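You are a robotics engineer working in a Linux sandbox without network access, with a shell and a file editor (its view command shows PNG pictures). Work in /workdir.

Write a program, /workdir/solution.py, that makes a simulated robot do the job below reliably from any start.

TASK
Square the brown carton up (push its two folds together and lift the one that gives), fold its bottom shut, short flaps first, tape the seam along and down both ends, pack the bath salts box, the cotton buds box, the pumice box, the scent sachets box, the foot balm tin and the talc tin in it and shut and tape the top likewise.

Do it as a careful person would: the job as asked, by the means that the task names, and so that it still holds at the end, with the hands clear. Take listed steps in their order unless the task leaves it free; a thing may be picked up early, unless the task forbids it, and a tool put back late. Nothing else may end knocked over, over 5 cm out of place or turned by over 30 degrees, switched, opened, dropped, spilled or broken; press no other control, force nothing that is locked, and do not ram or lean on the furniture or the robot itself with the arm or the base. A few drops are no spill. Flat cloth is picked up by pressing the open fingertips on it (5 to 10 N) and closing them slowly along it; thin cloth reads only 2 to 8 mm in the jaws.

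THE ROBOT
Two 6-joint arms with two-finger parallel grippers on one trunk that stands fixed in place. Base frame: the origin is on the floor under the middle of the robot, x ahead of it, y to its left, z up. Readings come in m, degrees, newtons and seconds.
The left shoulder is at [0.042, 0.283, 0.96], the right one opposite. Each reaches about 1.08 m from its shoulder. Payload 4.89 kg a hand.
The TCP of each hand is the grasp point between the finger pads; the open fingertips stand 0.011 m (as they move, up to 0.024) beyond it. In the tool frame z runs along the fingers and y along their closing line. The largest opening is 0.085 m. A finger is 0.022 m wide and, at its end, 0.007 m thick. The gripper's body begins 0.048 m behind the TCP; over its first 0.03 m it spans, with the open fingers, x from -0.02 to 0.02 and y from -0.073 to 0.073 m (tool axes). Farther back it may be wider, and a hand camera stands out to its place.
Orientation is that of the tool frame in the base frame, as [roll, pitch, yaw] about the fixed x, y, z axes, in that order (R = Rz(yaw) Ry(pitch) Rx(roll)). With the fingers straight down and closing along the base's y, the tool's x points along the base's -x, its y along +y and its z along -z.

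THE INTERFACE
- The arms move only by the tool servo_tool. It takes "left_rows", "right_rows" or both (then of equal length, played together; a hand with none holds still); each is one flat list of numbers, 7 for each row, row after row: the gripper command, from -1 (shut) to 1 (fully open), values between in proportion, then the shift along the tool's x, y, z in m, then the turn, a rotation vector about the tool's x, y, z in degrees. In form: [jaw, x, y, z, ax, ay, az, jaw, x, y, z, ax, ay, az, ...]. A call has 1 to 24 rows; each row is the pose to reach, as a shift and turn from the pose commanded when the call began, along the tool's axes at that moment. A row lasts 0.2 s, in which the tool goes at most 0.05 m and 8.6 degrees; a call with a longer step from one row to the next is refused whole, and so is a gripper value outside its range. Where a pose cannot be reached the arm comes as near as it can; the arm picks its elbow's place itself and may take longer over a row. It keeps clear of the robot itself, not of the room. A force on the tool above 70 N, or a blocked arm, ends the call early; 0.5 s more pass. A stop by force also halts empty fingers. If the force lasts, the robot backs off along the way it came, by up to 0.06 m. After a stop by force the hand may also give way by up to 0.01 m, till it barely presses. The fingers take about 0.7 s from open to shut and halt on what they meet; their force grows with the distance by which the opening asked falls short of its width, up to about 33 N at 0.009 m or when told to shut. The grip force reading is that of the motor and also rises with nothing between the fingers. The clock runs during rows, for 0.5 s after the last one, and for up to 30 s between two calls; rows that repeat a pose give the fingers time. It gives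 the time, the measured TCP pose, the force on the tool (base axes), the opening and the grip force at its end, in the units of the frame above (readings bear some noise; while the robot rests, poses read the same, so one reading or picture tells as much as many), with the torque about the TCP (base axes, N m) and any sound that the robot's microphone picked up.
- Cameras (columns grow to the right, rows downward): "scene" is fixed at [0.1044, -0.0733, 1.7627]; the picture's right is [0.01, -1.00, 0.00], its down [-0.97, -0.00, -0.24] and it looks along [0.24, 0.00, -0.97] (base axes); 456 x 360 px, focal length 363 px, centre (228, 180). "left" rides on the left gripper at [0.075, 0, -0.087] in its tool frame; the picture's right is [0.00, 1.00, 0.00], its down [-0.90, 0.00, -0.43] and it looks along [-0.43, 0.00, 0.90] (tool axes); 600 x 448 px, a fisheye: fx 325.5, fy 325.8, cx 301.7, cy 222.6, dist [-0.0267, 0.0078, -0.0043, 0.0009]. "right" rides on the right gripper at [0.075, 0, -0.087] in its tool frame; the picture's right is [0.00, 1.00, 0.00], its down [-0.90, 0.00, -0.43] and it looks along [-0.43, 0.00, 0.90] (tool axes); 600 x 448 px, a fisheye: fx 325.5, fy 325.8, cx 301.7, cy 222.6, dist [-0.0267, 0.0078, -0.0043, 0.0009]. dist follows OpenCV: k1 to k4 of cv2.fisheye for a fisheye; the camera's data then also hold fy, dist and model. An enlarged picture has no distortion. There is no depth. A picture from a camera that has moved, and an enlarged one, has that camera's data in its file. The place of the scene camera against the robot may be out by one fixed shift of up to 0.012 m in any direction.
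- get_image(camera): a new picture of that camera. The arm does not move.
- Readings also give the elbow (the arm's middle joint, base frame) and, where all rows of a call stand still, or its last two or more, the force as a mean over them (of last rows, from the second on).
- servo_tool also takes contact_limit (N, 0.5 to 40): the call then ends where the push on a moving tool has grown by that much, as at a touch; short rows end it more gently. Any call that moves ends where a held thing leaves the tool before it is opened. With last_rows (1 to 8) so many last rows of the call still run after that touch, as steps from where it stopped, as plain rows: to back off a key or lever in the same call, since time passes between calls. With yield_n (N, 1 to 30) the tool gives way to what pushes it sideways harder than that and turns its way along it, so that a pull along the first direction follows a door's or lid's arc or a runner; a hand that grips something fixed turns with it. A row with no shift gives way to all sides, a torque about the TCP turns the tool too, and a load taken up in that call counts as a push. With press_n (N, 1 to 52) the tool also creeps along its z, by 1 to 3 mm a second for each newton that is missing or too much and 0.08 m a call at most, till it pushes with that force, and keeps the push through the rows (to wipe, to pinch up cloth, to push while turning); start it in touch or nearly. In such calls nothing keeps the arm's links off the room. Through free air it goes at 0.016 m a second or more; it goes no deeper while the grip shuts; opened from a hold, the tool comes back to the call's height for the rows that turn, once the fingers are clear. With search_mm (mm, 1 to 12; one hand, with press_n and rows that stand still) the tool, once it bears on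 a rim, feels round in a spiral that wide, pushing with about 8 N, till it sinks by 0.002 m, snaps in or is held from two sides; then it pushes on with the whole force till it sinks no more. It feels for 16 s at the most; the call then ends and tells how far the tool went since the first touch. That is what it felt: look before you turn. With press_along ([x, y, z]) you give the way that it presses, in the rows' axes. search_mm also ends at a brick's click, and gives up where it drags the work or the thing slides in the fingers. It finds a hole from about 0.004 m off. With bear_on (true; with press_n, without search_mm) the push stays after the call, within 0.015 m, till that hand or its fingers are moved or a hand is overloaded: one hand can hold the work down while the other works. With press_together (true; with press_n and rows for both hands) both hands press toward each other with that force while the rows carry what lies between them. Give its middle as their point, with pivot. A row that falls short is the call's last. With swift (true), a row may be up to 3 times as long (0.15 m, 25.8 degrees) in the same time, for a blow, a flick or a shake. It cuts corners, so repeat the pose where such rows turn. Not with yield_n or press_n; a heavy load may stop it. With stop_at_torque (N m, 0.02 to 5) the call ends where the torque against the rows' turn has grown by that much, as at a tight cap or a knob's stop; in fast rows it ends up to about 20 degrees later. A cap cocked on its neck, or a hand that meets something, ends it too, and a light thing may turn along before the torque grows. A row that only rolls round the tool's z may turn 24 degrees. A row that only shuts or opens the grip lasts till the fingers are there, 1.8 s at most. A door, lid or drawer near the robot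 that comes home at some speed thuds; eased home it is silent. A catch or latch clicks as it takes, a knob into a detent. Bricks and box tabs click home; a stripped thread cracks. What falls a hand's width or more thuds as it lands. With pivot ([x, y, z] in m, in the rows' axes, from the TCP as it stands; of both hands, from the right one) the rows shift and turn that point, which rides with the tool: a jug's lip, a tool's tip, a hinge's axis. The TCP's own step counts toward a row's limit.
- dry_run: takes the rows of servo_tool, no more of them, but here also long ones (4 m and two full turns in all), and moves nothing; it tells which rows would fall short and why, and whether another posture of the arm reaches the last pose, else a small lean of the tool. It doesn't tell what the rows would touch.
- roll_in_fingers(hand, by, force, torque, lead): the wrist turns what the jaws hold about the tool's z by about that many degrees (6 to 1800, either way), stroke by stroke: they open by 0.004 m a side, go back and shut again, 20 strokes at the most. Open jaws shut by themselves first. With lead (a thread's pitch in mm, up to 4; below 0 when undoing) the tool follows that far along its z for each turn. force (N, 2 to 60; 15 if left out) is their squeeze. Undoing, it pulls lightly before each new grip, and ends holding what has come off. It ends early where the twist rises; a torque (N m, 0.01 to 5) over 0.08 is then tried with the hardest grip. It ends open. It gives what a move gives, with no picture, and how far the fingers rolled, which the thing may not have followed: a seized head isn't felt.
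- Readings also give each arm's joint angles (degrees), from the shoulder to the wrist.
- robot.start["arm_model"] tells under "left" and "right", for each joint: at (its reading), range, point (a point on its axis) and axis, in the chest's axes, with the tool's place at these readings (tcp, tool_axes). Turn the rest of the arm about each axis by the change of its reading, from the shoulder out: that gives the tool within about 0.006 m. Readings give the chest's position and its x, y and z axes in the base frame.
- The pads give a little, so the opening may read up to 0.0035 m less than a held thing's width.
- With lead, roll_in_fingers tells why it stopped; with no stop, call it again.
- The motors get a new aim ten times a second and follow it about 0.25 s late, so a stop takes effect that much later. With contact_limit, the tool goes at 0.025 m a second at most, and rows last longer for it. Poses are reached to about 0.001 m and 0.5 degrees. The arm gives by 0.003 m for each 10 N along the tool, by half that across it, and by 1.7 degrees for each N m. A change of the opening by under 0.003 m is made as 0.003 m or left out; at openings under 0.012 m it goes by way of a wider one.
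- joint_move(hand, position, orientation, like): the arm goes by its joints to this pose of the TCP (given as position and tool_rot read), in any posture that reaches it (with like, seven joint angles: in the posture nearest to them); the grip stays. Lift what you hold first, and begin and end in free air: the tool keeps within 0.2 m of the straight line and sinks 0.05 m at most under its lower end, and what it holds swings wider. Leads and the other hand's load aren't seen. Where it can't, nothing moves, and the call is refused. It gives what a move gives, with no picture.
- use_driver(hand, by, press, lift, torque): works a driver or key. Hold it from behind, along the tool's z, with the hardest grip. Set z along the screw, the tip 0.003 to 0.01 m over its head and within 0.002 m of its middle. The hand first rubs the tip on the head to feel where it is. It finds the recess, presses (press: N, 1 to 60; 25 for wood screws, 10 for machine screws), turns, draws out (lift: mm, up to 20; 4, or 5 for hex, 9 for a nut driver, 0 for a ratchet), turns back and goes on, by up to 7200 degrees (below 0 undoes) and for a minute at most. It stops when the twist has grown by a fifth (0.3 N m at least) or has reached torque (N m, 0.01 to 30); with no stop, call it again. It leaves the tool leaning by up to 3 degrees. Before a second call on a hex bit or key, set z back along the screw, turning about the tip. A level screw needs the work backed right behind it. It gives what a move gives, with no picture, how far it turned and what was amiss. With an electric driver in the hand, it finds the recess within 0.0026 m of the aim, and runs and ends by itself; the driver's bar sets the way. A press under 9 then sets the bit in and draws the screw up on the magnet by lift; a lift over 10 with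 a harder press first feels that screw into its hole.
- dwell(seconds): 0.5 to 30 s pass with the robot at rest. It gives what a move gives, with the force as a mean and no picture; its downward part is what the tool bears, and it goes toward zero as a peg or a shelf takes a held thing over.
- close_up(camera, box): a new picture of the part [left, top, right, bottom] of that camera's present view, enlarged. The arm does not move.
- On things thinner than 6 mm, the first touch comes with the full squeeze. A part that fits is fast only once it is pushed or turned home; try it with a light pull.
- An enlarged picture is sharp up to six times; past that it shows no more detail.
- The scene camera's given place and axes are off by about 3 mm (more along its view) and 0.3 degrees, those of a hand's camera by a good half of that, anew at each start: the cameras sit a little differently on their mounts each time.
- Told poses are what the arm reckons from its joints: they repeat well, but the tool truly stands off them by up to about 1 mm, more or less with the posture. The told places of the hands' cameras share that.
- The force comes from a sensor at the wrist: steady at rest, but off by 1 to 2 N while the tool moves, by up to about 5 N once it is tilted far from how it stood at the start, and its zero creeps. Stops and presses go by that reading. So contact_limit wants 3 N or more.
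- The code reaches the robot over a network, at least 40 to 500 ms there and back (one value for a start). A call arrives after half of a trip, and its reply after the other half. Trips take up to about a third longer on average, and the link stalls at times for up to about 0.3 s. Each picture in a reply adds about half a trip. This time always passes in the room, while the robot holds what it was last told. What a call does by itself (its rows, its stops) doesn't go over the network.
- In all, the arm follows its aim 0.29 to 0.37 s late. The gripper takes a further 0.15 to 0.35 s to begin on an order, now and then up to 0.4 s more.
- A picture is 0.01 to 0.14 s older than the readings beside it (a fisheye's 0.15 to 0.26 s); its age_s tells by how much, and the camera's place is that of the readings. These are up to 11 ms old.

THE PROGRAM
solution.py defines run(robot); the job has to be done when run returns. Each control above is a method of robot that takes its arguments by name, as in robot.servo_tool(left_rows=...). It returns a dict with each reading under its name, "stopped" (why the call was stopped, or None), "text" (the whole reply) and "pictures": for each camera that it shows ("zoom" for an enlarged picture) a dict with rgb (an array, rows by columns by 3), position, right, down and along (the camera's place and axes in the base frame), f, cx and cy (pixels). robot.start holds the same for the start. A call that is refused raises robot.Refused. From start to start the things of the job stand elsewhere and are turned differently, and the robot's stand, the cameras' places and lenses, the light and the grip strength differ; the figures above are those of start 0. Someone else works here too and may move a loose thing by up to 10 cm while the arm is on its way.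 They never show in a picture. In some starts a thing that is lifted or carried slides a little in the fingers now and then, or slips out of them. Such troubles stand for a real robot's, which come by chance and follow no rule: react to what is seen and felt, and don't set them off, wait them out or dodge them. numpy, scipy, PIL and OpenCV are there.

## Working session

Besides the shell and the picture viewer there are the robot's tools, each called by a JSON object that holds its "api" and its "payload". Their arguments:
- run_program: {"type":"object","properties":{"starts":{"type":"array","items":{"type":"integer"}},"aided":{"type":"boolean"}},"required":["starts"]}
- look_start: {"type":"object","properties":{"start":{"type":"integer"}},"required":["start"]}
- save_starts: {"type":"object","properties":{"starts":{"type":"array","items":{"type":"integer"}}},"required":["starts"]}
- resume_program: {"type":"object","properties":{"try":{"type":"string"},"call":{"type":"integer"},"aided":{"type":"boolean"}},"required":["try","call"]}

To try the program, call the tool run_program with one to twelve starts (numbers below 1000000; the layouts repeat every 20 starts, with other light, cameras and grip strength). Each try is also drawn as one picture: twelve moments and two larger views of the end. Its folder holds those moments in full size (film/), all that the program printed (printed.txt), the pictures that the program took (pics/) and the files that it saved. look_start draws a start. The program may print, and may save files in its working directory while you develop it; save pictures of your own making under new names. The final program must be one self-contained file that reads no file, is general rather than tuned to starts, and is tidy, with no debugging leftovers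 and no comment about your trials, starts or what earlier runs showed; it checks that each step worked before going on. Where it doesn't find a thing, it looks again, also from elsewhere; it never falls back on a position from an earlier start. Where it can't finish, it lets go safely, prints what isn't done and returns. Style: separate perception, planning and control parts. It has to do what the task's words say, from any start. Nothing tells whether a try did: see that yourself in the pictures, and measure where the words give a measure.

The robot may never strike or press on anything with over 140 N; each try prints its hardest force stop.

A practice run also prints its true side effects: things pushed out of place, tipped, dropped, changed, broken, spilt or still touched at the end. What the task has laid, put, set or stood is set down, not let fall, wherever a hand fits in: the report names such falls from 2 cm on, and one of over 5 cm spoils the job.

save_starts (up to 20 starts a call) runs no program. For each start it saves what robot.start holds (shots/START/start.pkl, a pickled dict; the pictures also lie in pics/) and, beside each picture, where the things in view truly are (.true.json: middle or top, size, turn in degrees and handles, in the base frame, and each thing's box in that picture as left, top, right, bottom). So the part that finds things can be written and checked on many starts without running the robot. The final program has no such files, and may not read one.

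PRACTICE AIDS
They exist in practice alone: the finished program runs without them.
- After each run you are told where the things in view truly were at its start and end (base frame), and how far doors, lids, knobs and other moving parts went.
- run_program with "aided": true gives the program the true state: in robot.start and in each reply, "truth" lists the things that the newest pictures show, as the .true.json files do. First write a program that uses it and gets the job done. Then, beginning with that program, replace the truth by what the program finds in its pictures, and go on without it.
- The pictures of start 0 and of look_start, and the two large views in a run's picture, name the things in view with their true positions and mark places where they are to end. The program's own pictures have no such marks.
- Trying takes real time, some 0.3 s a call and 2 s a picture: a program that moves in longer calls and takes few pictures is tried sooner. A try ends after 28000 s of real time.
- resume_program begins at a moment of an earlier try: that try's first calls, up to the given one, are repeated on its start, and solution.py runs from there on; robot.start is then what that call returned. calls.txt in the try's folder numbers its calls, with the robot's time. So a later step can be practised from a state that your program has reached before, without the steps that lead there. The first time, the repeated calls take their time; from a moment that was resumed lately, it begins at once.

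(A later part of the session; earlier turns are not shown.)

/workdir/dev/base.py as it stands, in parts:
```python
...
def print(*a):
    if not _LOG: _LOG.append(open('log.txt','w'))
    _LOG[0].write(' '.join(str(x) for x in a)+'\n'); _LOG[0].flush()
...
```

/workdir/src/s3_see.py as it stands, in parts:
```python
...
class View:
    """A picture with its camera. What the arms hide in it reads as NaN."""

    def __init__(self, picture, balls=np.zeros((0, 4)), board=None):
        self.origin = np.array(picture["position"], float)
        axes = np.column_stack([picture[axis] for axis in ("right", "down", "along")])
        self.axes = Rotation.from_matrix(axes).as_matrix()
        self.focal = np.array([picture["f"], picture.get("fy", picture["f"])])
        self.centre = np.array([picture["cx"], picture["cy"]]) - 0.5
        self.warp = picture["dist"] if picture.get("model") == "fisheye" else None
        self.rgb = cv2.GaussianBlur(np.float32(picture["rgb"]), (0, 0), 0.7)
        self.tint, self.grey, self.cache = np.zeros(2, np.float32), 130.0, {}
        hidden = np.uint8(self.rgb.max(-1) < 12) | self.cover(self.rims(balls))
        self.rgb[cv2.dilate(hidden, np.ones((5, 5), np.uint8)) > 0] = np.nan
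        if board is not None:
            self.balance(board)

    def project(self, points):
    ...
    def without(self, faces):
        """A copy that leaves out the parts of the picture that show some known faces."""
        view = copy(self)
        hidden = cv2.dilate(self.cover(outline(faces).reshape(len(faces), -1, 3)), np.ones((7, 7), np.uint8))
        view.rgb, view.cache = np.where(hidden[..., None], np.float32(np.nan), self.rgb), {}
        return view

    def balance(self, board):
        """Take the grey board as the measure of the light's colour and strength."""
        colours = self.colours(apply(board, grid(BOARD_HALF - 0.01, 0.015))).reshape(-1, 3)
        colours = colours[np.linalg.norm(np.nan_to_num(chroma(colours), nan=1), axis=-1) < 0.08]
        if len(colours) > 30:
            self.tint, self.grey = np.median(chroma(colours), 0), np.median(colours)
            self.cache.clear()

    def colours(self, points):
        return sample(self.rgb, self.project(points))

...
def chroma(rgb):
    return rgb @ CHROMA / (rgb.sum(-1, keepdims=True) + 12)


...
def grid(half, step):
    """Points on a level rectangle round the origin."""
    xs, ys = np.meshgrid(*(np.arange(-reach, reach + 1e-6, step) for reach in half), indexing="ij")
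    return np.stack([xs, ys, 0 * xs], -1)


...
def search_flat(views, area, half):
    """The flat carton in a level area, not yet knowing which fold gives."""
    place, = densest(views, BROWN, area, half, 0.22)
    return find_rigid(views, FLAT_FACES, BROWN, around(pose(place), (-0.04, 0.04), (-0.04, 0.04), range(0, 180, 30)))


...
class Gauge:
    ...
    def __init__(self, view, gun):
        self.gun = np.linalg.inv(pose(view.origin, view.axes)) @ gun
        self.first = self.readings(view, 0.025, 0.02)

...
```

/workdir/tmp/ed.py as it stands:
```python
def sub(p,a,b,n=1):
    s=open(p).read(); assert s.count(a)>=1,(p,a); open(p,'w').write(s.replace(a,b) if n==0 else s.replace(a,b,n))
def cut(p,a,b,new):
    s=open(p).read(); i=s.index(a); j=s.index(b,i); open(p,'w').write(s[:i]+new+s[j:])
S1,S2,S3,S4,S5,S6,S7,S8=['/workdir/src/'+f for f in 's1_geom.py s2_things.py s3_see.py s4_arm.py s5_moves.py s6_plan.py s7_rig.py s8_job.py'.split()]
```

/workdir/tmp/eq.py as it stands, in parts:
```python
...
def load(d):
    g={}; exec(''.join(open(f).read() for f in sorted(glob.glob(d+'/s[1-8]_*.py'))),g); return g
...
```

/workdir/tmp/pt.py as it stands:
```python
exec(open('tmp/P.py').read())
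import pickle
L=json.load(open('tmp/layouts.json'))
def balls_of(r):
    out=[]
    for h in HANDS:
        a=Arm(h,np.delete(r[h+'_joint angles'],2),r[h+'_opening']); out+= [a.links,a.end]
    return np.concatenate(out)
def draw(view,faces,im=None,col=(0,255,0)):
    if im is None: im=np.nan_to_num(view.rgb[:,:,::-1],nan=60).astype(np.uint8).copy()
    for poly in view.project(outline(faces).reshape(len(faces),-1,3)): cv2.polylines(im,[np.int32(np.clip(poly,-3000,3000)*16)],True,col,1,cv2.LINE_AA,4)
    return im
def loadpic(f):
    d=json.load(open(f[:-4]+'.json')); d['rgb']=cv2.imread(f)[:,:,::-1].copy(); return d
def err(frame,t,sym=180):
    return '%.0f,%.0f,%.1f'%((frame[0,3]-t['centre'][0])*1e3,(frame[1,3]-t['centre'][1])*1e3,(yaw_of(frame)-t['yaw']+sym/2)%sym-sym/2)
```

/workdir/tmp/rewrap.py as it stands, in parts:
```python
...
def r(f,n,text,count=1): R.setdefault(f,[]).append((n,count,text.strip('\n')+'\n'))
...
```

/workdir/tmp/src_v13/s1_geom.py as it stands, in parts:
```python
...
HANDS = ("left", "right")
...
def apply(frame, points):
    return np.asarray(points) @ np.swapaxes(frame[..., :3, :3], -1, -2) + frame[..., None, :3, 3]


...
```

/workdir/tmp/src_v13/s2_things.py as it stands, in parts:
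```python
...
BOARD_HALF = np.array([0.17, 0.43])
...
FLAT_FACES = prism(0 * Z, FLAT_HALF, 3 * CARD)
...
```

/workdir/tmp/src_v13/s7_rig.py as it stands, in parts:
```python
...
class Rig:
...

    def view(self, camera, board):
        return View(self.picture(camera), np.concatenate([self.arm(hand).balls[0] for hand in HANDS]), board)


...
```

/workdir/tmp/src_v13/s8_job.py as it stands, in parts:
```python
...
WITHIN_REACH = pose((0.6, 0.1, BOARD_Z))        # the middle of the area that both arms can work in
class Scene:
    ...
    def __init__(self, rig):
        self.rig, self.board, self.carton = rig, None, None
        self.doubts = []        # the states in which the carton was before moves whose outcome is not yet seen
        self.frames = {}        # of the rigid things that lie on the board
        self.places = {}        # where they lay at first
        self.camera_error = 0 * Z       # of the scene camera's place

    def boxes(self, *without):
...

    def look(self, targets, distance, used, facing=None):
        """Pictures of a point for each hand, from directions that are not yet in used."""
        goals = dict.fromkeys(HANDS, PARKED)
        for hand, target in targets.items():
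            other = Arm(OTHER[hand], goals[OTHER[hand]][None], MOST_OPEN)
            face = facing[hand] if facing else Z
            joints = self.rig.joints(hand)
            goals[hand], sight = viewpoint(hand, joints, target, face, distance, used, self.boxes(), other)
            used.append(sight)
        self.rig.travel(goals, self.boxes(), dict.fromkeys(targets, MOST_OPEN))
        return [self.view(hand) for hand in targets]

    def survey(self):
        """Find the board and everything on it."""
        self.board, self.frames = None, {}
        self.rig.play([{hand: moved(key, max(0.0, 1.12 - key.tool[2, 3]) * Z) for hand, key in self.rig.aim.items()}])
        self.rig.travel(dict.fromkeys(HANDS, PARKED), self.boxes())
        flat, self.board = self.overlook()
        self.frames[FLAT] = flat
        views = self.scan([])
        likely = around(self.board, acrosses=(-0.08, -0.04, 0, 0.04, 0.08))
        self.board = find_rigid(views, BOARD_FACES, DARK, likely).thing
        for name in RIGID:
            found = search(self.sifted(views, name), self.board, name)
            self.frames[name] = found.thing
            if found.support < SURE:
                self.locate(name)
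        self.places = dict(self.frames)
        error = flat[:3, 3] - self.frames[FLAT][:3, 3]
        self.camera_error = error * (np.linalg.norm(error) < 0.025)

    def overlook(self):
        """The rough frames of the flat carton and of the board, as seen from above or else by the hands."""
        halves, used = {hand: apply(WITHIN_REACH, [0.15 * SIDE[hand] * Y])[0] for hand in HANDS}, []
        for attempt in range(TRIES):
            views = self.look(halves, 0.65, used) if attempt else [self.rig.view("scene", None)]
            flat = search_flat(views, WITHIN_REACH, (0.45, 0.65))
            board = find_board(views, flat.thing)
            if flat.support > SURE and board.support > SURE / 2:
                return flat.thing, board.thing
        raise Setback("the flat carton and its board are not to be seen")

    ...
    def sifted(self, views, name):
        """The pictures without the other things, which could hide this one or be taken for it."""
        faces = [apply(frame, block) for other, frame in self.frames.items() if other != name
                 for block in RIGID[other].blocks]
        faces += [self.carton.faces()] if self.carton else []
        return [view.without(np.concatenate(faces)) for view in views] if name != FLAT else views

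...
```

```bash
cd /workdir; cat dev/wrap.py; cat fk.sh; cat tmp/ed.py; grep -n "view\|View" tmp/fake*.py | head -20
```

```text
# ---- development wrapper
import pickle, base64, sys, time, traceback, json
np.set_printoptions(precision=1, suppress=True, linewidth=200)
_log = open("log.txt", "w")
_job = None
def log(*a):
    _log.write("%d %.0f " % (Spy.calls, Spy.time) + " ".join(str(x) for x in a) + "\n"); _log.flush()
def mm(v): return np.round(np.asarray(v) * 1e3, 1)
class Spy:
    calls, time, truth, last = 0, 0, {}, None
    def __init__(s, robot): s.robot, s.start, s.Refused = robot, robot.start, robot.Refused
    def __getattr__(s, name):
        def call(**kw):
            r = getattr(s.robot, name)(**kw); Spy.calls += 1; Spy.time = r.get("time_s", Spy.time); Spy.last = r
            for t in r.get("truth") or []: Spy.truth[t["name"]] = dict(t, call=Spy.calls)
            for l in r["text"].split("\n"):
                if not l.startswith(("left_", "right_", "time_s", "chest", "left joints", "right joints", "stops so far", "taken", "hardest press", "heard: rip")) or "snap" in l: log("  MSG", l[:230])
            return r
        return call
def caller():
    return "/".join(f.name for f in traceback.extract_stack()[:-2] if f.name not in ("_run_module_as_main", "_run_code", "run", "attempt", "<lambda>", "<module>", "_attempt", "_w", "<genexpr>"))[-45:]
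_play = Rig.play
def play(self, rows, step=ROW_SHIFT, rest=0, touch=None):
    try: return _play(self, rows, step, rest, touch)
    finally:
        c = caller()
        if "follow" not in c:
            log(c, *["%s z%.0f e%.1f F%s T%s o%.1f g%.0f" % (h[0], self.tool(h)[2, 3] * 1e3, apart(self.tool(h), self.aim[h].tool)[0] * 1e3, self.force(h), np.round(np.array(self.reading[h + "_wrist_torque"]) * 10, 1), self.opening(h) * 1e3, self.reading[h + "_grasp_force"]) for h in HANDS if any(h in r for r in rows)])
Rig.play = play
_bear = Rig.bear
def bear(self, h, force):
    _bear(self, h, force); log(caller(), "bear z%.0f F%s T%s" % (self.tool(h)[2, 3] * 1e3, self.force(h), np.round(np.array(self.reading[h + "_wrist_torque"]) * 10, 1)))
Rig.bear = bear
_follow = Rig.follow
def follow(self, path, openings):
    ok = _follow(self, path, openings)
    cross = [h for i, h in enumerate(HANDS) if path[:, i, 4].min() * path[:, i, 4].max() < 0]
    if not ok: log("  joints", np.array([self.joints(h) for h in HANDS]).ravel())
    if cross or not ok: log("  route", "ok" if ok else "OFF", "crossing", cross, np.array([self.joints(h) for h in HANDS]).ravel() - path[-1].ravel())
    return ok
Rig.follow = follow
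_view = Rig.picture
def view(self, camera):
    v = _view(self, camera); sc = _job.scene; board = sc.board
    pickle.dump(dict(picture=Spy.last["pictures"][camera], balls=np.concatenate([self.arm(h).balls[0] for h in HANDS]), board=board, truth=Spy.last.get("truth"), who=caller(),
                     carton=tuple(sc.carton) if sc.carton else None, frames=dict(sc.frames), packed=list(_job.packed)), open("v%04d.pkl" % Spy.calls, "wb"))
    return v
Rig.picture = view
def true_carton():
    T = {k: v for k, v in Spy.truth.items() if v["call"] >= Spy.calls - 1}; g = lambda n: np.array(T["brown carton" + n]["centre"]) if "brown carton" + n in T else None
    s = ""
    for a, b in ((" left wall", " right wall"), ("", " back wall")):
        if g(a) is not None and g(b) is not None: d = g(a) - g(b); s += " c%s dir %.1f" % (mm((g(a) + g(b)) / 2), np.degrees(np.arctan2(d[1], d[0])))
    return s + " " + " ".join("%s=%.0f" % ("".join({"back": "k", "bottom": "B"}.get(w, w[0]) for w in k.split()[2:]), v["now"]) for k, v in sorted(T.items()) if "now" in v and k.startswith("brown"))
def described(name, frame):
    t = Spy.truth.get("red tape gun" if name == GUN else name)
    s = "%s %s %.1f" % (name, mm(frame[:2, 3]), yaw_of(frame))
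    return s + (" err %s %.1f" % (mm(frame[:2, 3] - t["centre"][:2]), (yaw_of(frame) - t["yaw"] + 90) % 180 - 90) if t else "")
def spy_on(name, say):
    inner = globals()[name]
    def _w(*a, **k):
        t0 = time.process_time(); r = inner(*a, **k); s = say(r, *a)
        if s: log(name, s, "(%.1fs)" % (time.process_time() - t0))
        return r
    globals()[name] = _w
spy_on("find_carton", lambda r, v, c, *a: "sup %.2f merit %.2f %s yaw %.1f skew %.1f roll %d %s %s moved %s | %s" % (r.support, r.merit, mm(r.thing[:2]), r.thing.yaw, r.thing.skew, c.roll, np.int32(c.top), np.int32(c.bottom), mm(np.subtract(r.thing[:2], c[:2])), true_carton()))
spy_on("search", lambda r, v, b, n, *a: "sup %.2f merit %.2f up %.2f %s" % (r.support, r.merit, r.thing[2, 2], described(n, r.thing)))
spy_on("plan_carry", lambda r, *a: "None" if not r[1] else "%.0f %s %.0f roll %d %s" % (r[0] * 1e3, mm(r[1][:2]), r[1].yaw, r[1].roll, np.int32(list(r[2].values())).tolist()))
spy_on("plan_packing", lambda r, n, *a: "take_good" in caller() and "%s %s room %.0f lean %.0f" % (n, list(r[0].bends), r[2] * 1e3, np.degrees(np.arcsin(-r[0].style.tool[0, 2]))))
_slide = Gauge.slide
def slide(self, view):
    r = _slide(self, view); t = Spy.truth.get("red tape gun"); s = ""
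    if t and t["call"] >= Spy.calls - 1:
        c, h = apply(np.linalg.inv(_job.rig.tool("left") @ _job.gun_grip), [t["centre"], t["handles"][0]]); s = "true du %.1f dw %.1f" % (c[0] * 1e3, 1e3 * (c[2] + (c[2] - h[2]) * 1.5))
    a, b = apply(r, [GUN_GRIP, GUN_ROLLER]) - [GUN_GRIP, GUN_ROLLER]
    log("gauge du %.1f dw %.1f %s" % (a[0] * 1e3, b[2] * 1e3, s))
    return r
Gauge.slide = slide
spy_on("tape_seen", lambda r, *a: str(np.round(r, 2).tolist()))
_near = Scene.near
def near(self, name, views):
    r = _near(self, name, views)
    if "review" not in caller(): log("near sup %.2f" % r.support, described(name, r.thing))
    return r
Scene.near = near
_review = Scene.review
def review(self, views):
    old = dict(self.frames); _review(self, views)
    for n, f in self.frames.items():
        if f is not old[n]: log("REVIEW moved by", mm(f[:2, 3] - old[n][:2, 3]), described(n, f))
Scene.review = review
_clear = Job.get_clear
def get_clear(self):
    log("SETBACK", traceback.format_exc().splitlines()[-1], [f.name for f in traceback.extract_tb(sys.exc_info()[2])][1:])
    if HALT: raise SystemExit
    _clear(self)
Job.get_clear = get_clear
_attempt = Job.attempt
def attempt(self, step, n=[-1]):
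    n[0] += 1; sc = self.scene
    _, FIRST, STATE = min(STATES, key=lambda s: abs(s[0] - self.rig.robot.start["time_s"]))
    if n[0] < FIRST: return None
    if n[0] == FIRST and STATE:
        sc.board, sc.frames, c, _, g, self.packed, Spy.calls = pickle.loads(base64.b64decode(STATE))
        sc.camera_error = g[1] * np.ones(3) * (np.ndim(g[1]) > 0)
        sc.carton = Carton(*c) if c else None; sc.places = dict(sc.frames)
        self.gun_grip = g[0]; self.homes = g[2] if isinstance(g[2], dict) else {} if g[2] is None else {GUN: g[2]}
        if len(g) > 3: sc.places = g[3]
        if sc.carton: sc.locate_carton()
    if self.gun_grip is not None: pickle.dump((sc.board, sc.frames, tuple(sc.carton) if sc.carton else None, None, (self.gun_grip, sc.camera_error, self.homes, sc.places), self.packed, Spy.calls), open("state%d.pkl" % n[0], "wb"))
    log("=== STEP", n[0])
    if n[0] > LAST: raise SystemExit
    return _attempt(self, step)
Job.attempt = attempt
def run(robot):
    global _job
    _job = Job(Spy(robot))
    try: _job.run()
    except SystemExit: log("halted")
    except Exception: log(traceback.format_exc()); raise
#!/bin/bash
export OMP_NUM_THREADS=1 OPENBLAS_NUM_THREADS=1
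timeout 570 python3 tmp/fake.py $1 > tmp/f1.txt 2>&1 &  timeout 570 python3 tmp/fake.py $2 > tmp/f2.txt 2>&1; wait
cat tmp/f1.txt tmp/f2.txt | grep -v "room 2[0-9]\|room 1[0-9]\|^  File\|^    [a-z~^]\| drag \[" | cut -c1-170 | head -${3:-100}
def sub(p,a,b,n=1):
    s=open(p).read(); assert s.count(a)>=1,(p,a); open(p,'w').write(s.replace(a,b) if n==0 else s.replace(a,b,n))
def cut(p,a,b,new):
    s=open(p).read(); i=s.index(a); j=s.index(b,i); open(p,'w').write(s[:i]+new+s[j:])
S1,S2,S3,S4,S5,S6,S7,S8=['/workdir/src/'+f for f in 's1_geom.py s2_things.py s3_see.py s4_arm.py s5_moves.py s6_plan.py s7_rig.py s8_job.py'.split()]
35:    rig.view=lambda *a:None
43:    sc.locate_carton=lc; sc.view=lambda c:None
44:    job.squeeze=lambda f:15; rig.picture=lambda c:None; globals()['View']=lambda *a:None; globals()['Gauge']=lambda *a:type('G',(),{'slide':lambda s,v:pose()})(); rig.holds=lambda h:True; globals()['tape_seen']=lambda *a:[1]
```

```bash
cd /workdir; sed -n 290,718p src/s8_job.py
```

```text
        shift = plan_slide(pose(), landed, tipping_options(name, frame, hand), scene.board, scene.boxes(name))
        option = self.pick_option(pose(), tipping_options(name, frame, hand, shift), name)
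        _, beside, pinch, tip, let_go, leave = self.approach(option, pose())
        if rig.play(beside, step=0.01, touch=6) or rig.play(pinch, rest=4) or rig.play(tip, step=0.01, touch=20):
            raise Setback(f"something is in the way at the {name}")
        rig.play(let_go, rest=3)
        rig.play(leave, step=0.01)

    # ---- Common moves

    def pick_option(self, frame, options, *handled, own=None):
        """The best option, given that the hands may come near the things that are handled."""
        option, room = choose(frame, options, self.scene.boxes(*handled), own)
        if room <= 0:
            raise Setback("the arms have no room")
        return option

    def approach(self, option, frame):
        """Travel to an option's first row, with an idle hand out of the way. Gives its phases in the base frame."""
        openings = {hand: key.opening for hand, key in option.phases[0][0].items()}
        goals = {**dict.fromkeys(HANDS, PARKED), **first_joints(option, frame)}
        self.rig.travel(goals, self.scene.boxes(), openings, self.scene.board)
        return [within(frame, phase) for phase in option.phases]

    def come_beside(self, rows):
        if self.rig.play(rows, step=0.005, rest=2, touch=8):
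            raise Setback("something is in the way beside the carton")
        self.scene.confirm_carton()

    def forces(self):
        return {hand: self.rig.force(hand) for hand in HANDS}

    def squeeze(self, free):
        """How hard the hands push toward each other, given what they read in free air."""
        inward = unit(self.rig.tool("right")[:3, 3] - self.rig.tool("left")[:3, 3])
        return np.mean([SIDE[hand] * (free[hand] - self.rig.force(hand)) @ inward for hand in HANDS])

    def take_up(self, name, hand, load, put_back):
        del self.scene.frames[name]
        self.held = Held(name, hand, put_back)
        self.rig.loads[hand], self.rig.on_edge = load, name == GUN

    def let_go(self, opening):
        hand, self.held = self.held.hand, None
        self.rig.loads[hand], self.rig.on_edge = None, False
        self.rig.grip(hand, opening)

    def put_down(self, opening, rise):
        """Lower what is held till it is felt to stand, let go and rise."""
        rig, hand = self.rig, self.held.hand
        rig.play([{hand: moved(rig.aim[hand], -2 * HOVER * Z)}], step=0.002, touch=3.5)
        self.let_go(opening)
        rig.play([{hand: moved(rig.aim[hand], rise * Z)}], step=0.02)

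    # ---- What the coming steps need

    def deepest_fold(self):
        """How far the short flaps can be bent in, so that they spring back no more than need be."""
        return 112 if self.packed else 142

    def closing_steps(self):
        boxes = self.scene.boxes(CARTON, *(GOODS if self.scene.carton.bottom[1] else ()))
        return [Step(MOUTH, [[short_flaps_option(0, self.deepest_fold())]], boxes),
                Step(MOUTH, [LONG_FLAPS_OPTIONS], boxes),
                Step(MOUTH @ STROKE, taping_parts(self.gun_grip), boxes, self.gun_step().spaces)]

    def gun_places(self):
        return [self.scene.frames[GUN], *self.homes.values()]

    def gun_step(self):
        spaces = [box for place in self.gun_places() for box in gun_hand_spaces(place) + rigid_boxes(GUN, place)]
        return Step(pose(), [], [], spaces)

    def waiting(self):
        return [name for name in GOODS if name not in self.packed]

    def packing_step(self):
        waiting = self.waiting()
        elbow_room = [Box(box.frame, box.half + (0.08, 0.08, 0))
                      for name in waiting for box in rigid_boxes(name, self.scene.frames[name])]
        parts = [place_options(name, "right", self.packed + waiting[:index]) for index, name in enumerate(waiting)]
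        return Step(pose(), parts, self.scene.boxes(CARTON), elbow_room)

    def turning_step(self, carton, sense):
        end = carton._replace(roll=carton.roll + sense)
        parts = [[carry_option(carton, end, {hand: style}) for style in clasp_styles(carton, sense, hand)]
                 for hand in HANDS]
        return Step(np.linalg.inv(carton.frame()), parts, self.scene.boxes(CARTON))

    def make_way(self, steps):
        """Shift the carton if the first of the coming steps lacks room where it stands."""
        carton, scene = self.scene.carton, self.scene
        room = step_room([carton], steps[0])[0]
        if room < ENOUGH:
            least = max(0.0, room + 0.003)
            _, place, styles = plan_carry(carton, carton, steps, scene.board, scene.boxes(CARTON), least)
            if place:
                self.carry(place, styles)

    # ---- The steps

    def survey(self):
        self.scene.survey()
        self.fit_gun_grip(FLAT)

    def square(self):
        """Slide the flat carton to where both hands fit beside it, and open it."""
        scene = self.scene
        if scene.carton:
            return
        for attempt in range(TRIES + 1):
            scene.locate(FLAT)
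            flat = scene.frames[FLAT]
            option = squaring_option(self.fold_hands(flat))
            shift = plan_slide(flat, FLAT_FACES, [option], scene.board, scene.boxes(FLAT))
            roomy = choose(flat, [option], scene.boxes(FLAT))[1] >= ENOUGH
            if roomy or attempt == TRIES or np.abs(shift).max() < 0.005:
                break
            self.drag(FLAT, shift)
        _, beside, *phases = self.approach(self.pick_option(flat, [option], FLAT), flat)
        if self.rig.play(beside, step=0.005, rest=2, touch=6) or not scene.confirm(FLAT, "scene"):
            raise Setback("the flat carton has moved")
        self.bend_up(flat, *phases)

    def square_again(self):
        """Bend up a carton that lies far out of square, or first make room for that."""
        rig, scene = self.rig, self.scene
        flat, opened = scene.carton.flat(), 90 - scene.carton.skew
        option = squaring_option(self.fold_hands(flat), opened)
        if choose(flat, [option], scene.boxes(CARTON))[1] > 0:
            _, beside, *phases = self.approach(option, flat)
            self.come_beside(beside)
            return self.bend_up(flat, *phases)
        option = self.pick_option(flat, [shoving_option(self.fold_hands(flat)[0], opened)], CARTON)
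        _, beside, push, leave = self.approach(option, flat)
        self.come_beside(beside)
        rig.play(push, step=0.006, touch=8)
        rig.play(leave)
        scene.locate_carton()

    def fold_hands(self, flat):
        """The hand at the fold that gives, and the other."""
        return HANDS if (np.linalg.inv(self.scene.board) @ flat)[1, 0] > 0 else HANDS[::-1]

    def bend_up(self, flat, push, lift, lower, leave):
        """Push the folds together and lift the one that gives."""
        rig, scene, free = self.rig, self.scene, self.forces()
        rig.play(push, step=0.005, rest=2)
        if not scene.carton and self.squeeze(free) < 3:
            raise Setback("the folds are not between the hands")
        roll = -90 * int(SIDE[self.fold_hands(flat)[0]])
        scene.frames.pop(FLAT, None)
        scene.carton = scene.carton or Carton.lying(flat, roll, FLAT_SKEW)
        scene.expect(Carton.lying(flat, roll, USUAL_SKEW))
        rig.play(lift + lower)
        rig.play(leave, step=0.012)
        scene.locate_carton()

    def drag(self, name, shift):
        """Press on a thing and slide it over the board."""
        rig, frame = self.rig, self.scene.frames[name]
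        option = self.pick_option(frame, drag_options(name, shift), name)
        _, [touch], _, _ = self.approach(option, frame)
        hand, = option.bends
        free = rig.force(hand)
        rig.play([raised(touch, 0.008)], step=0.015)
        if not rig.play([raised(touch, -0.008)], step=0.002, touch=4):
            raise Setback(f"the {name} is not felt")
        rig.bear(hand, DRAG_FORCE[name] + free[2])
        rig.play([{hand: moved(rig.aim[hand], frame[:3, :3] @ shift)}], step=0.006, rest=1)
        self.scene.frames[name] = frame @ pose(shift)
        rig.back_off(hand, 0.04 * Z)

    def turn(self, roll, steps):
        """Roll the carton about its seam, a quarter at a time, toward a place that suits the coming steps."""
        scene = self.scene
        for _ in range(5):
            carton = scene.carton
            missing = (roll - carton.roll) % 360
            if not missing:
                return
            if carton.skew > MOST_SKEW:
                self.square_again()
                continue
            senses, plans = {90: (90,), 180: (90, -90), 270: (-90,)}[missing], []
            for sense in senses:
                end = carton._replace(roll=carton.roll + sense)
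                coming = [self.turning_step(end, sense)] if missing == 180 else steps
                plans.append(plan_carry(carton, end, coming, scene.board, scene.boxes(CARTON)))
            _, place, styles = max(plans, key=lambda plan: plan[0])
            if place:
                self.carry(place, styles)
            else:
                self.make_way([self.turning_step(carton, senses[0])])
        raise Setback("there is no room to turn the carton, or it does not stay turned")

    def carry(self, end, styles):
        """Clasp the carton by its end walls and set it down as end stands."""
        rig, scene, start = self.rig, self.scene, self.scene.carton
        count = int(max(abs(end.roll - start.roll) / 5, *np.divide(apart(start.frame(), end.frame()), (0.012, 4)))) + 1
        self.come_beside(self.approach(carry_option(start, end, styles), pose())[1])
        free, squeeze = self.forces(), 0.002
        for _ in range(7):
            _, _, hold, carry, lower, let_go, leave = carry_option(start, end, styles, squeeze, count).phases
            rig.play(hold, step=0.005, rest=2)
            missing = CLASP_FORCE - self.squeeze(free)
            if abs(missing) < 3:
                break
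            squeeze += 0.0002 * missing
        else:
            raise Setback("the carton is not between the hands")
        scene.expect(end)
        rig.play(carry)
        rig.play(lower, step=0.002)
        rig.play(let_go, step=0.006)
        rig.play(leave)
        scene.locate_carton()

    def fold_short_flaps(self):
        rig, scene = self.rig, self.scene
        self.make_way(self.closing_steps())
        carton, deepest = scene.carton, self.deepest_fold()
        option = short_flaps_option(-carton.skew if carton.roll % 360 else carton.skew, deepest)
        _, beside, fold, leave = self.approach(self.pick_option(carton.mouth(), [option], CARTON), carton.mouth())
        self.come_beside(beside)
        if rig.play(fold, touch=30):
            raise Setback("the short flaps jam")
        scene.expect(carton.folded(deepest * SPRING_BACK, 0)._replace(skew=0))
        rig.play(leave)
        scene.locate_carton()
        if not scene.carton.upper()[0]:
            raise Setback("the short flaps stand up again")

    def fold_long_flaps(self):
        rig, scene = self.rig, self.scene
        self.make_way(self.closing_steps()[1:])
        carton = scene.carton
        option = self.pick_option(carton.mouth(), LONG_FLAPS_OPTIONS, CARTON, own=solid(MOUTH))
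        _, keep, pinch, fold, cross, push, let_go, press, _ = self.approach(option, carton.mouth())
        scene.confirm_carton()
        if rig.play(keep, step=0.012, touch=35):
            raise Setback("the short flaps do not go down")
        rig.play(pinch, rest=4)
        jammed = rig.play(fold, step=0.01, touch=30) or rig.play(cross, step=0.02, rest=2)
        keeper, = press[0]
        free = rig.force(keeper)
        if (jammed or rig.play(push, step=0.01, touch=30) or rig.play(let_go, step=0.02)
                or rig.play(press, step=0.01, touch=35)):
            raise Setback("the long flaps jam")
        rig.bear(keeper, HOLD_FORCE + free[2])
        scene.expect(carton.folded(85, AJAR))
        rig.back_off(keeper, 0.08 * Z)
        scene.locate_carton()
        if not scene.carton.upper()[1]:
            raise Setback("the long flaps stand up again")

    def tape(self):
        """Lay a strip over the upper seam and see that it covers it; if not, the step's next try lays another."""
        scene = self.scene
        if scene.carton.upper()[1] < 90:
            self.set_right(GUN)
            self.fit_gun_grip(CARTON)
            self.make_way(self.closing_steps()[2:])
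            frame = scene.carton.mouth() @ STROKE
            _, holders, braces = taping_parts(self.gun_grip)
            holder, brace = (self.pick_option(frame, options, CARTON, GUN, own=solid(MOUTH))
                             for options in (holders, braces))
            self.take_gun()
            self.lay_strip(frame, holder, brace)
            self.empty_hands()
        views = scene.locate_carton()
        if scene.carton.upper()[1] < 90 or not scene.taped(views):
            scene.carton = scene.carton.folded(85, AJAR)
            raise Setback("the tape does not cover the seam and both ends")

    def fit_gun_grip(self, *without):
        self.gun_grip, room = plan_gun_grip(self.gun_places(), self.scene.boxes(GUN, *without))
        return room

    def make_gun_room(self):
        """Shift the carton if it is in the way; tells whether the hand can now take the gun."""
        self.make_way([self.gun_step()])
        return self.fit_gun_grip() > 0

    def take_gun(self):
        """Take the gun by its handle and note how it sits in the fingers."""
        rig, scene = self.rig, self.scene
        option = self.pick_option(scene.frames[GUN], gun_options(self.gun_grip, scene.frames[GUN]), GUN)
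        self.approach(option, scene.frames[GUN])
        if not scene.confirm(GUN, "left"):
            raise Setback("the gun has moved")
        place = scene.frames[GUN]
        _, at, tip, lifted = (within(place, phase) for phase in option.phases)
        rig.play([{"left": moved(at[0]["left"], 0.03 * place[:3, 2])}], step=0.02)
        if rig.play(at, step=0.005, touch=8):
            raise Setback("something is in the way at the gun's handle")
        rig.grip("left", 0.0)
        view = View(rig.picture("left"))
        self.gauge = Gauge(view, rig.tool("left") @ self.gun_grip)
        if abs(rig.opening("left") - HANDLE_WIDTH) > 0.003 or self.gauge.slide(view)[0, 3] > MOVED:
            rig.grip("left", 0.055)
            raise Setback("the handle is not well in the fingers")
        home = self.homes.setdefault(GUN, place)
        self.take_up(GUN, "left", option.load, lambda: self.put_gun_down(filter(upright, (home, place))))
        rig.play(tip)
        rig.play(lifted, step=0.015)

    def gun_as_held(self):
        """The gun's frame in the hand, with any slide since it was taken."""
        return self.gun_grip @ self.gauge.slide(View(self.rig.picture("left")))

    def put_gun_down(self, places):
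        """Lay the gun at the first of some places that the arm has room for."""
        rig, scene = self.rig, self.scene
        ways = [(place, *choose(place, gun_options(grip, place), scene.boxes()))
                for grip, place in product((self.gun_as_held(), self.gun_grip), places)]
        place, option, _ = max(ways, key=lambda way: min(way[2], 0.001))
        _, _, tip, lifted = option.phases
        tip = within(place, [raised(row, 0.003) for row in tip[::-1]])
        self.approach(option._replace(phases=[lifted]), place)
        rig.play(tip[:1], step=0.015)
        rig.play(tip)
        self.put_down(0.055, 0.07)
        scene.frames[GUN] = place

    def hold_down(self, frame, key):
        """Bring the right hand down on the flaps and leave it pressing."""
        free = self.rig.force("right")
        if self.rig.play(within(frame, [{"right": key}]), step=0.012, touch=35):
            raise Setback("the flaps do not go down")
        self.rig.bear("right", HOLD_FORCE + free[2])

    def lay_strip(self, frame, holder, brace):
        """One strip, from low on the first end wall over the seam and down the other end wall."""
        rig, scene = self.rig, self.scene
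        self.approach(holder, frame)
        roller = Roller(rig, frame, self.gun_as_held())
        if np.greater(apart(self.gun_grip, roller.in_hand), (0.02, 9)).any():
            raise Setback("the gun has slid too far in the fingers")
        scene.confirm_carton()
        self.hold_down(frame, holder.style)
        roller.land(FIRST_WALL[0], START_FORCE * X)
        roller.press(FIRST_WALL, START_FORCE * X)
        roller.go(FIRST_CORNER)
        roller.land(EARLY_SEAM[0], -TOP_FORCE * Z)
        roller.press(EARLY_SEAM, -TOP_FORCE * Z)
        rig.back_off("right", 0.06 * Z)
        ready, shut = moved(brace.style, 0.05 * Z), scene.carton.folded(90, 90)
        rig.travel({"right": inverse("right", frame @ ready.tool, brace.bends["right"])},
                   scene.boxes(CARTON) + [shut.box()], {"right": ready.opening})
        self.hold_down(frame, brace.style)
        roller.press(LATE_SEAM, -TOP_FORCE * Z)
        roller.go(SECOND_CORNER[:1], rest=2)
        roller.in_hand = roller.in_hand @ pose(X * difference(roller.in_hand, self.gun_as_held())[0])
        roller.offset = roller.offset * X
        roller.go(SECOND_CORNER)
        roller.land(SECOND_WALL[0], -END_FORCE * X)
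        roller.press(SECOND_WALL, -END_FORCE * X)
        roller.go(TEARING, touch=None)
        scene.expect(shut)
        rig.back_off("right", 0.05 * Z)

    def packing_plan(self, name):
        scene = self.scene
        return plan_packing(name, scene.frames[name], scene.carton, self.packed, scene.boxes(CARTON, name))

    def pack_one(self):
        """Pack the next good that the fingers have room to take."""
        rig, scene = self.rig, self.scene
        self.make_way([self.packing_step()])
        name = max(self.waiting(),
                   key=lambda name: (min(self.packing_plan(name)[2], 0.004), abs(slot(name, self.packed).side)))
        place, between = self.take_good(name), not slot(name, self.packed).side
        hand, = place.bends
        phases = self.approach(place, scene.carton.frame())
        ready, low, over, _ = (moved(row[hand], opening=rig.aim[hand].opening) for [row] in phases)
        scene.confirm_carton()
        for shift in np.outer((0, 0.006, -0.006), scene.carton.frame()[:3, 0]):
            rig.play([{hand: moved(ready, shift + (rig.aim[hand].tool - ready.tool)[2, 3] * Z)}], step=0.005)
            rig.play([{hand: moved(low, shift)}], step=0.005, touch=5)
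            short = (rig.aim[hand].tool - low.tool)[2, 3]
            if short < 0.005:
                break
            rig.back_off(hand, HOVER * Z)
        else:
            raise Setback(f"the {name} does not go down into the carton")
        rig.play([{hand: moved(over, shift * between + 3 * short * Z)}], step=0.003, touch=5)
        if not rig.holds(hand):
            raise Setback(f"the {name} has slipped out of the fingers")
        self.put_down(GOODS[name].size[1] + 0.008, (ready.tool - low.tool)[2, 3])
        self.packed.append(name)

    def take_good(self, name):
        """Pick a good up; gives the option for placing it."""
        rig, scene, (_, width, height) = self.rig, self.scene, GOODS[name].size
        for _ in range(TRIES):
            pick, place, room = self.packing_plan(name)
            if room <= 0:
                raise Setback(f"there is no room to take the {name}")
            hand, = pick.bends
            self.approach(pick, scene.frames[name])
            if scene.confirm(name, hand):
                break
            self.set_right(name)
        else:
            raise Setback(f"the {name} does not stay in its place")
        home = scene.frames[name]
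        ready, [at], _ = (within(home, phase) for phase in pick.phases)
        rig.play(ready + [raised(at, height)], step=0.02)
        if rig.play([at], step=0.005, touch=6):
            raise Setback(f"something is in the way at the {name}")
        rig.grip(hand, width - 0.004)
        if not rig.holds(hand):
            rig.grip(hand, at[hand].opening)
            raise Setback(f"the {name} is not in the fingers")

        def put_back():
            self.approach(pick, home)
            rig.play([{hand: moved(at[hand], HOVER * Z, rig.aim[hand].opening)}], step=0.005, touch=5)
            self.put_down(at[hand].opening, 0.07)
            scene.frames[name] = home

        self.take_up(name, hand, carried(np.linalg.inv(pick.style.tool), good_balls(name)), put_back)
        rig.play([{hand: moved(rig.aim[hand], 0.07 * Z)}], step=0.015)
        return place


def run(robot):
    Job(robot).run()
```

```bash
cd /workdir; cat > tmp/e1.py <<'E'
exec(open('tmp/ed.py').read())
sub(S3,"def __init__(self, picture, balls=np.zeros((0, 4)), board=None):","def __init__(self, picture, balls=np.zeros((0, 4))):")
sub(S3,'''        if board is not None:
            self.balance(board)
''','')
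cut(S3,"    def balance(self, board):","    def colours(self, points):",'''    def balance(self, board, cast, leeway):
        """Take the grey board as the measure of the light's strength and colour, which is near to some cast."""
        colours = self.colours(apply(board, grid(BOARD_HALF - 0.01, 0.015))).reshape(-1, 3)
        colours = colours[np.linalg.norm(np.nan_to_num(chroma(colours) - cast, nan=1), axis=-1) < leeway]
        self.tint, self.cache = np.float32(cast), {}
        if len(colours) > 30:
            self.tint, self.grey = np.median(chroma(colours), 0), np.median(colours)

''')
sub(S7,"def view(self, camera, board):","def view(self, camera):")
sub(S7,"for hand in HANDS]), board)","for hand in HANDS]))")
sub(S8,'self.rig.view("scene", None)','self.rig.view("scene")')
cut(S8,"    def view(self, camera):","    def look(",'''    def view(self, camera):
        """A new picture, balanced once the board is known. A camera's first one gives its cast, on the bare board."""
        view = self.rig.view(camera)
        view.origin -= self.camera_error * (camera == "scene")
        if self.board is not None:
            if camera not in self.casts:
                bare, = self.sifted([view], None)
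                bare.balance(self.board, (0, 0), 0.16)
                self.casts[camera] = bare.tint
            view.balance(self.board, self.casts[camera], 0.07)
        return view

''')
sub(S8,'''        self.camera_error = 0 * Z       # of the scene camera's place
''','''        self.casts = {}         # of the cameras' colours
        self.camera_error = 0 * Z       # of the scene camera's place
''')
sub(S8,"self.board, self.frames = None, {}","self.board, self.frames, self.casts = None, {}, {}")
E
python3 tmp/e1.py
cat > tmp/cast2.py <<'E'
exec(open('tmp/pt.py').read())
from multiprocessing import Pool
dirs,res=pickle.load(open('tmp/cast.pkl','rb'))
def one(item):
    (k,d),(o,board)=item
    ref={r[1]:np.array(r[2:4]) for r in o}
    flat=search_flat([View(loadpic(d+'/pics/004_scene.png'))],WITHIN_REACH,(0.45,0.65)).thing
    casts={};ce=[]
    for cam in ref:
        fs=sorted(glob.glob(d+'/pics/*_%s.png'%cam)); f=fs[min(len(fs)-1,2 if cam=='scene' else 1)]
        b=View(loadpic(f)).without(apply(flat,FLAT_FACES)); b.balance(board,(0,0),0.16); casts[cam]=b.tint; ce.append((f,np.linalg.norm(b.tint-ref[cam])))
    out=[]
    fs=sorted(glob.glob(d+'/pics/*.png'))[3::3]
    for f in fs:
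        cam=f.split('_')[-1][:-4]
        if cam not in ref: continue
        v=View(loadpic(f))
        colours = v.colours(apply(board, grid(BOARD_HALF - 0.01, 0.015))).reshape(-1, 3)
        colours = colours[np.linalg.norm(np.nan_to_num(chroma(colours), nan=1), axis=-1) < 0.08]
        old=np.median(chroma(colours),0) if len(colours)>30 else np.zeros(2)
        og=np.median(colours) if len(colours)>30 else 130
        v.balance(board,casts[cam],0.07)
        out.append((f,np.linalg.norm(old-ref[cam]),np.linalg.norm(v.tint-ref[cam]),np.linalg.norm(old-v.tint),og,v.grey))
    return out,ce
with Pool(2) as p: RR=p.map(one,list(zip(sorted(dirs.items()),res)))
R=sum([r[0] for r in RR],[]); C=sum([r[1] for r in RR],[])
print(sorted(C,key=lambda c:-c[1])[:6])
A=np.array([r[1:] for r in R]); print(len(A))
for q in (50,90,99,100): print(q,np.percentile(A[:,:3],q,axis=0),np.percentile(np.abs(A[:,3]-A[:,4]),q))
for i in np.argsort(-A[:,1])[:8]: print(R[i][0],A[i])
E
time python3 tmp/cast2.py
```

```text
[('runs/048_start19/pics/034_scene.png', np.float32(0.0387213)), ('runs/054_start57/pics/033_scene.png', np.float32(0.020887572)), ('runs/058_start85/pics/006_left.png', np.float32(0.019314155)), ('runs/049_start4/pics/006_left.png', np.float32(0.015558314)), ('runs/048_start13/pics/042_scene.png', np.float32(0.01279666)), ('runs/058_start82/pics/007_left.png', np.float32(0.011327311))]
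1946
50 [0.003 0.003 0.   ] 0.26010894775390625
90 [0.013 0.011 0.002] 2.1723270416259766
99 [0.047 0.037 0.033] 22.116560745239234
100 [0.16  0.055 0.164] 80.40858459472656
runs/055_start72/pics/140_left.png [ 0.06   0.055  0.005 24.902 26.094]
runs/056_start78/pics/169_left.png [ 0.052  0.052  0.    53.11  53.566]
runs/054_start57/pics/480_left.png [ 0.048  0.05   0.003 75.716 76.664]
runs/048_start12/pics/137_left.png [ 0.054  0.048  0.006 18.745 19.616]
runs/048_start18/pics/178_left.png [ 0.046  0.046  0.    69.785 70.38 ]
runs/048_start19/pics/210_scene.png [  0.042   0.045   0.003 103.694 100.718]
runs/058_start89/pics/142_left.png [ 0.044  0.043  0.001 35.056 35.424]
runs/050_start52/pics/442_left.png [  0.068   0.042   0.109 130.     73.742]
real	0m26.409s
user	0m49.814s
sys	0m1.793s
```

```bash
cd /workdir; ls runs/058_start82/film | head -30; for k in 82 83 84 85 86 88 89 90 92 93 94; do echo $k $(wc -l < runs/058_start$k/calls.txt) $(tail -1 runs/058_start$k/calls.txt); done
```

```text
00_0s.png
01_45s.png
02_102s.png
03_186s.png
04_290s.png
05_451s.png
06_637s.png
07_766s.png
08_862s.png
09_1000s.png
10_1173s.png
11_1375s.png
82 500 500 1374.6 s servo_tool
83 445 445 1247.6 s servo_tool
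84 431 431 1171.2 s servo_tool
85 402 402 1080.7 s servo_tool
86 450 450 1129.6 s servo_tool
88 425 425 1047.3 s servo_tool
89 507 507 1308.3 s servo_tool
90 677 677 1679.9 s servo_tool
92 435 435 1029.5 s servo_tool
93 491 491 1179.6 s servo_tool
94 397 397 956.1 s servo_tool
```

```bash
cd /workdir; cat > tmp/ends2.py <<'E'
# end check from the program's own last pictures of each taping (clean build: pics only)
import sys,glob,json,cv2,numpy as np,re
run=sys.argv[1]; rows=[]
ks=sys.argv[2:]
for k in ks:
    d='runs/%s_start%s'%(run,k)
    im=cv2.imread(d+'/film.png'); print(k,im.shape)
E
python3 tmp/ends2.py 058 82; cat tmp/ends.py; python3 -c "
import cv2,glob
for f in sorted(glob.glob('runs/058_start82/film/*')): print(f,cv2.imread(f).shape)"; cat runs/058_start82/pics/410_scene.json
```

```text
82 (1000, 1280, 3)
import sys,glob,pickle,numpy as np,cv2
exec(''.join(open(f).read() for f in sorted(glob.glob('src/s[1-3]_*.py'))))
# unfolded view (end wall | seam | end wall) of each taped face, from the pictures of the tape check
rows=[]
for d in sorted(glob.glob('runs/%s_start*'%sys.argv[1])):
    vs=[(int(f[-8:-4]),pickle.load(open(f,'rb'))) for f in sorted(glob.glob(d+'/v*.pkl'))]
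    groups={}
    for n,v in vs:
        if 'taped' in v['who']: groups.setdefault(len(v['packed'])>0,[]).append(v)
    tiles=[]
    for top in (False,True):
        g=groups.get(top,[])[-2:]; tile=np.zeros((110,420,3),np.uint8)
        if g:
            c=Carton(*g[0]['carton']); m=c.mouth()
            s,y=np.meshgrid(np.linspace(-.21,.21,420),np.linspace(-.055,.055,110))
            e=HALF_LENGTH+CARD; P=np.stack([np.clip(s,-e,e),y,CARD-np.maximum(np.abs(s)-e,0)],-1)
            for v in g:
                view=View(v['picture']); side=np.sign((view.origin-m[:3,3])@m[:3,0])
                col=np.nan_to_num(view.colours(apply(m,P))); k=(s*side>=0); tile[k]=np.clip(col[k],0,255)[:,::-1]
        cv2.putText(tile,d[-8:].split('t')[-1]+(' top' if top else ' bottom'),(3,12),0,0.4,(255,255,255),1); tiles.append(tile)
    rows.append(np.hstack(tiles))
while len(rows)%2: rows.append(0*rows[0])
cv2.imwrite('tmp/m2.png',np.vstack([np.hstack(rows[i:i+2]) for i in range(0,len(rows),2)]))
runs/058_start82/film/00_0s.png (400, 640, 3)
runs/058_start82/film/01_45s.png (400, 640, 3)
runs/058_start82/film/02_102s.png (400, 640, 3)
runs/058_start82/film/03_186s.png (400, 640, 3)
runs/058_start82/film/04_290s.png (400, 640, 3)
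runs/058_start82/film/05_451s.png (400, 640, 3)
runs/058_start82/film/06_637s.png (400, 640, 3)
runs/058_start82/film/07_766s.png (400, 640, 3)
runs/058_start82/film/08_862s.png (400, 640, 3)
runs/058_start82/film/09_1000s.png (400, 640, 3)
runs/058_start82/film/10_1173s.png (400, 640, 3)
runs/058_start82/film/11_1375s.png (400, 640, 3)
{"position": [0.5426, 0.2301, 1.7256], "right": [-0.994, 0.1098, 0.0], "down": [0.1075, 0.9727, -0.2056], "along": [-0.0226, -0.2044, -0.9786], "f": 376.5, "cx": 228.0, "cy": 180.0, "age_s": 0.03}
```

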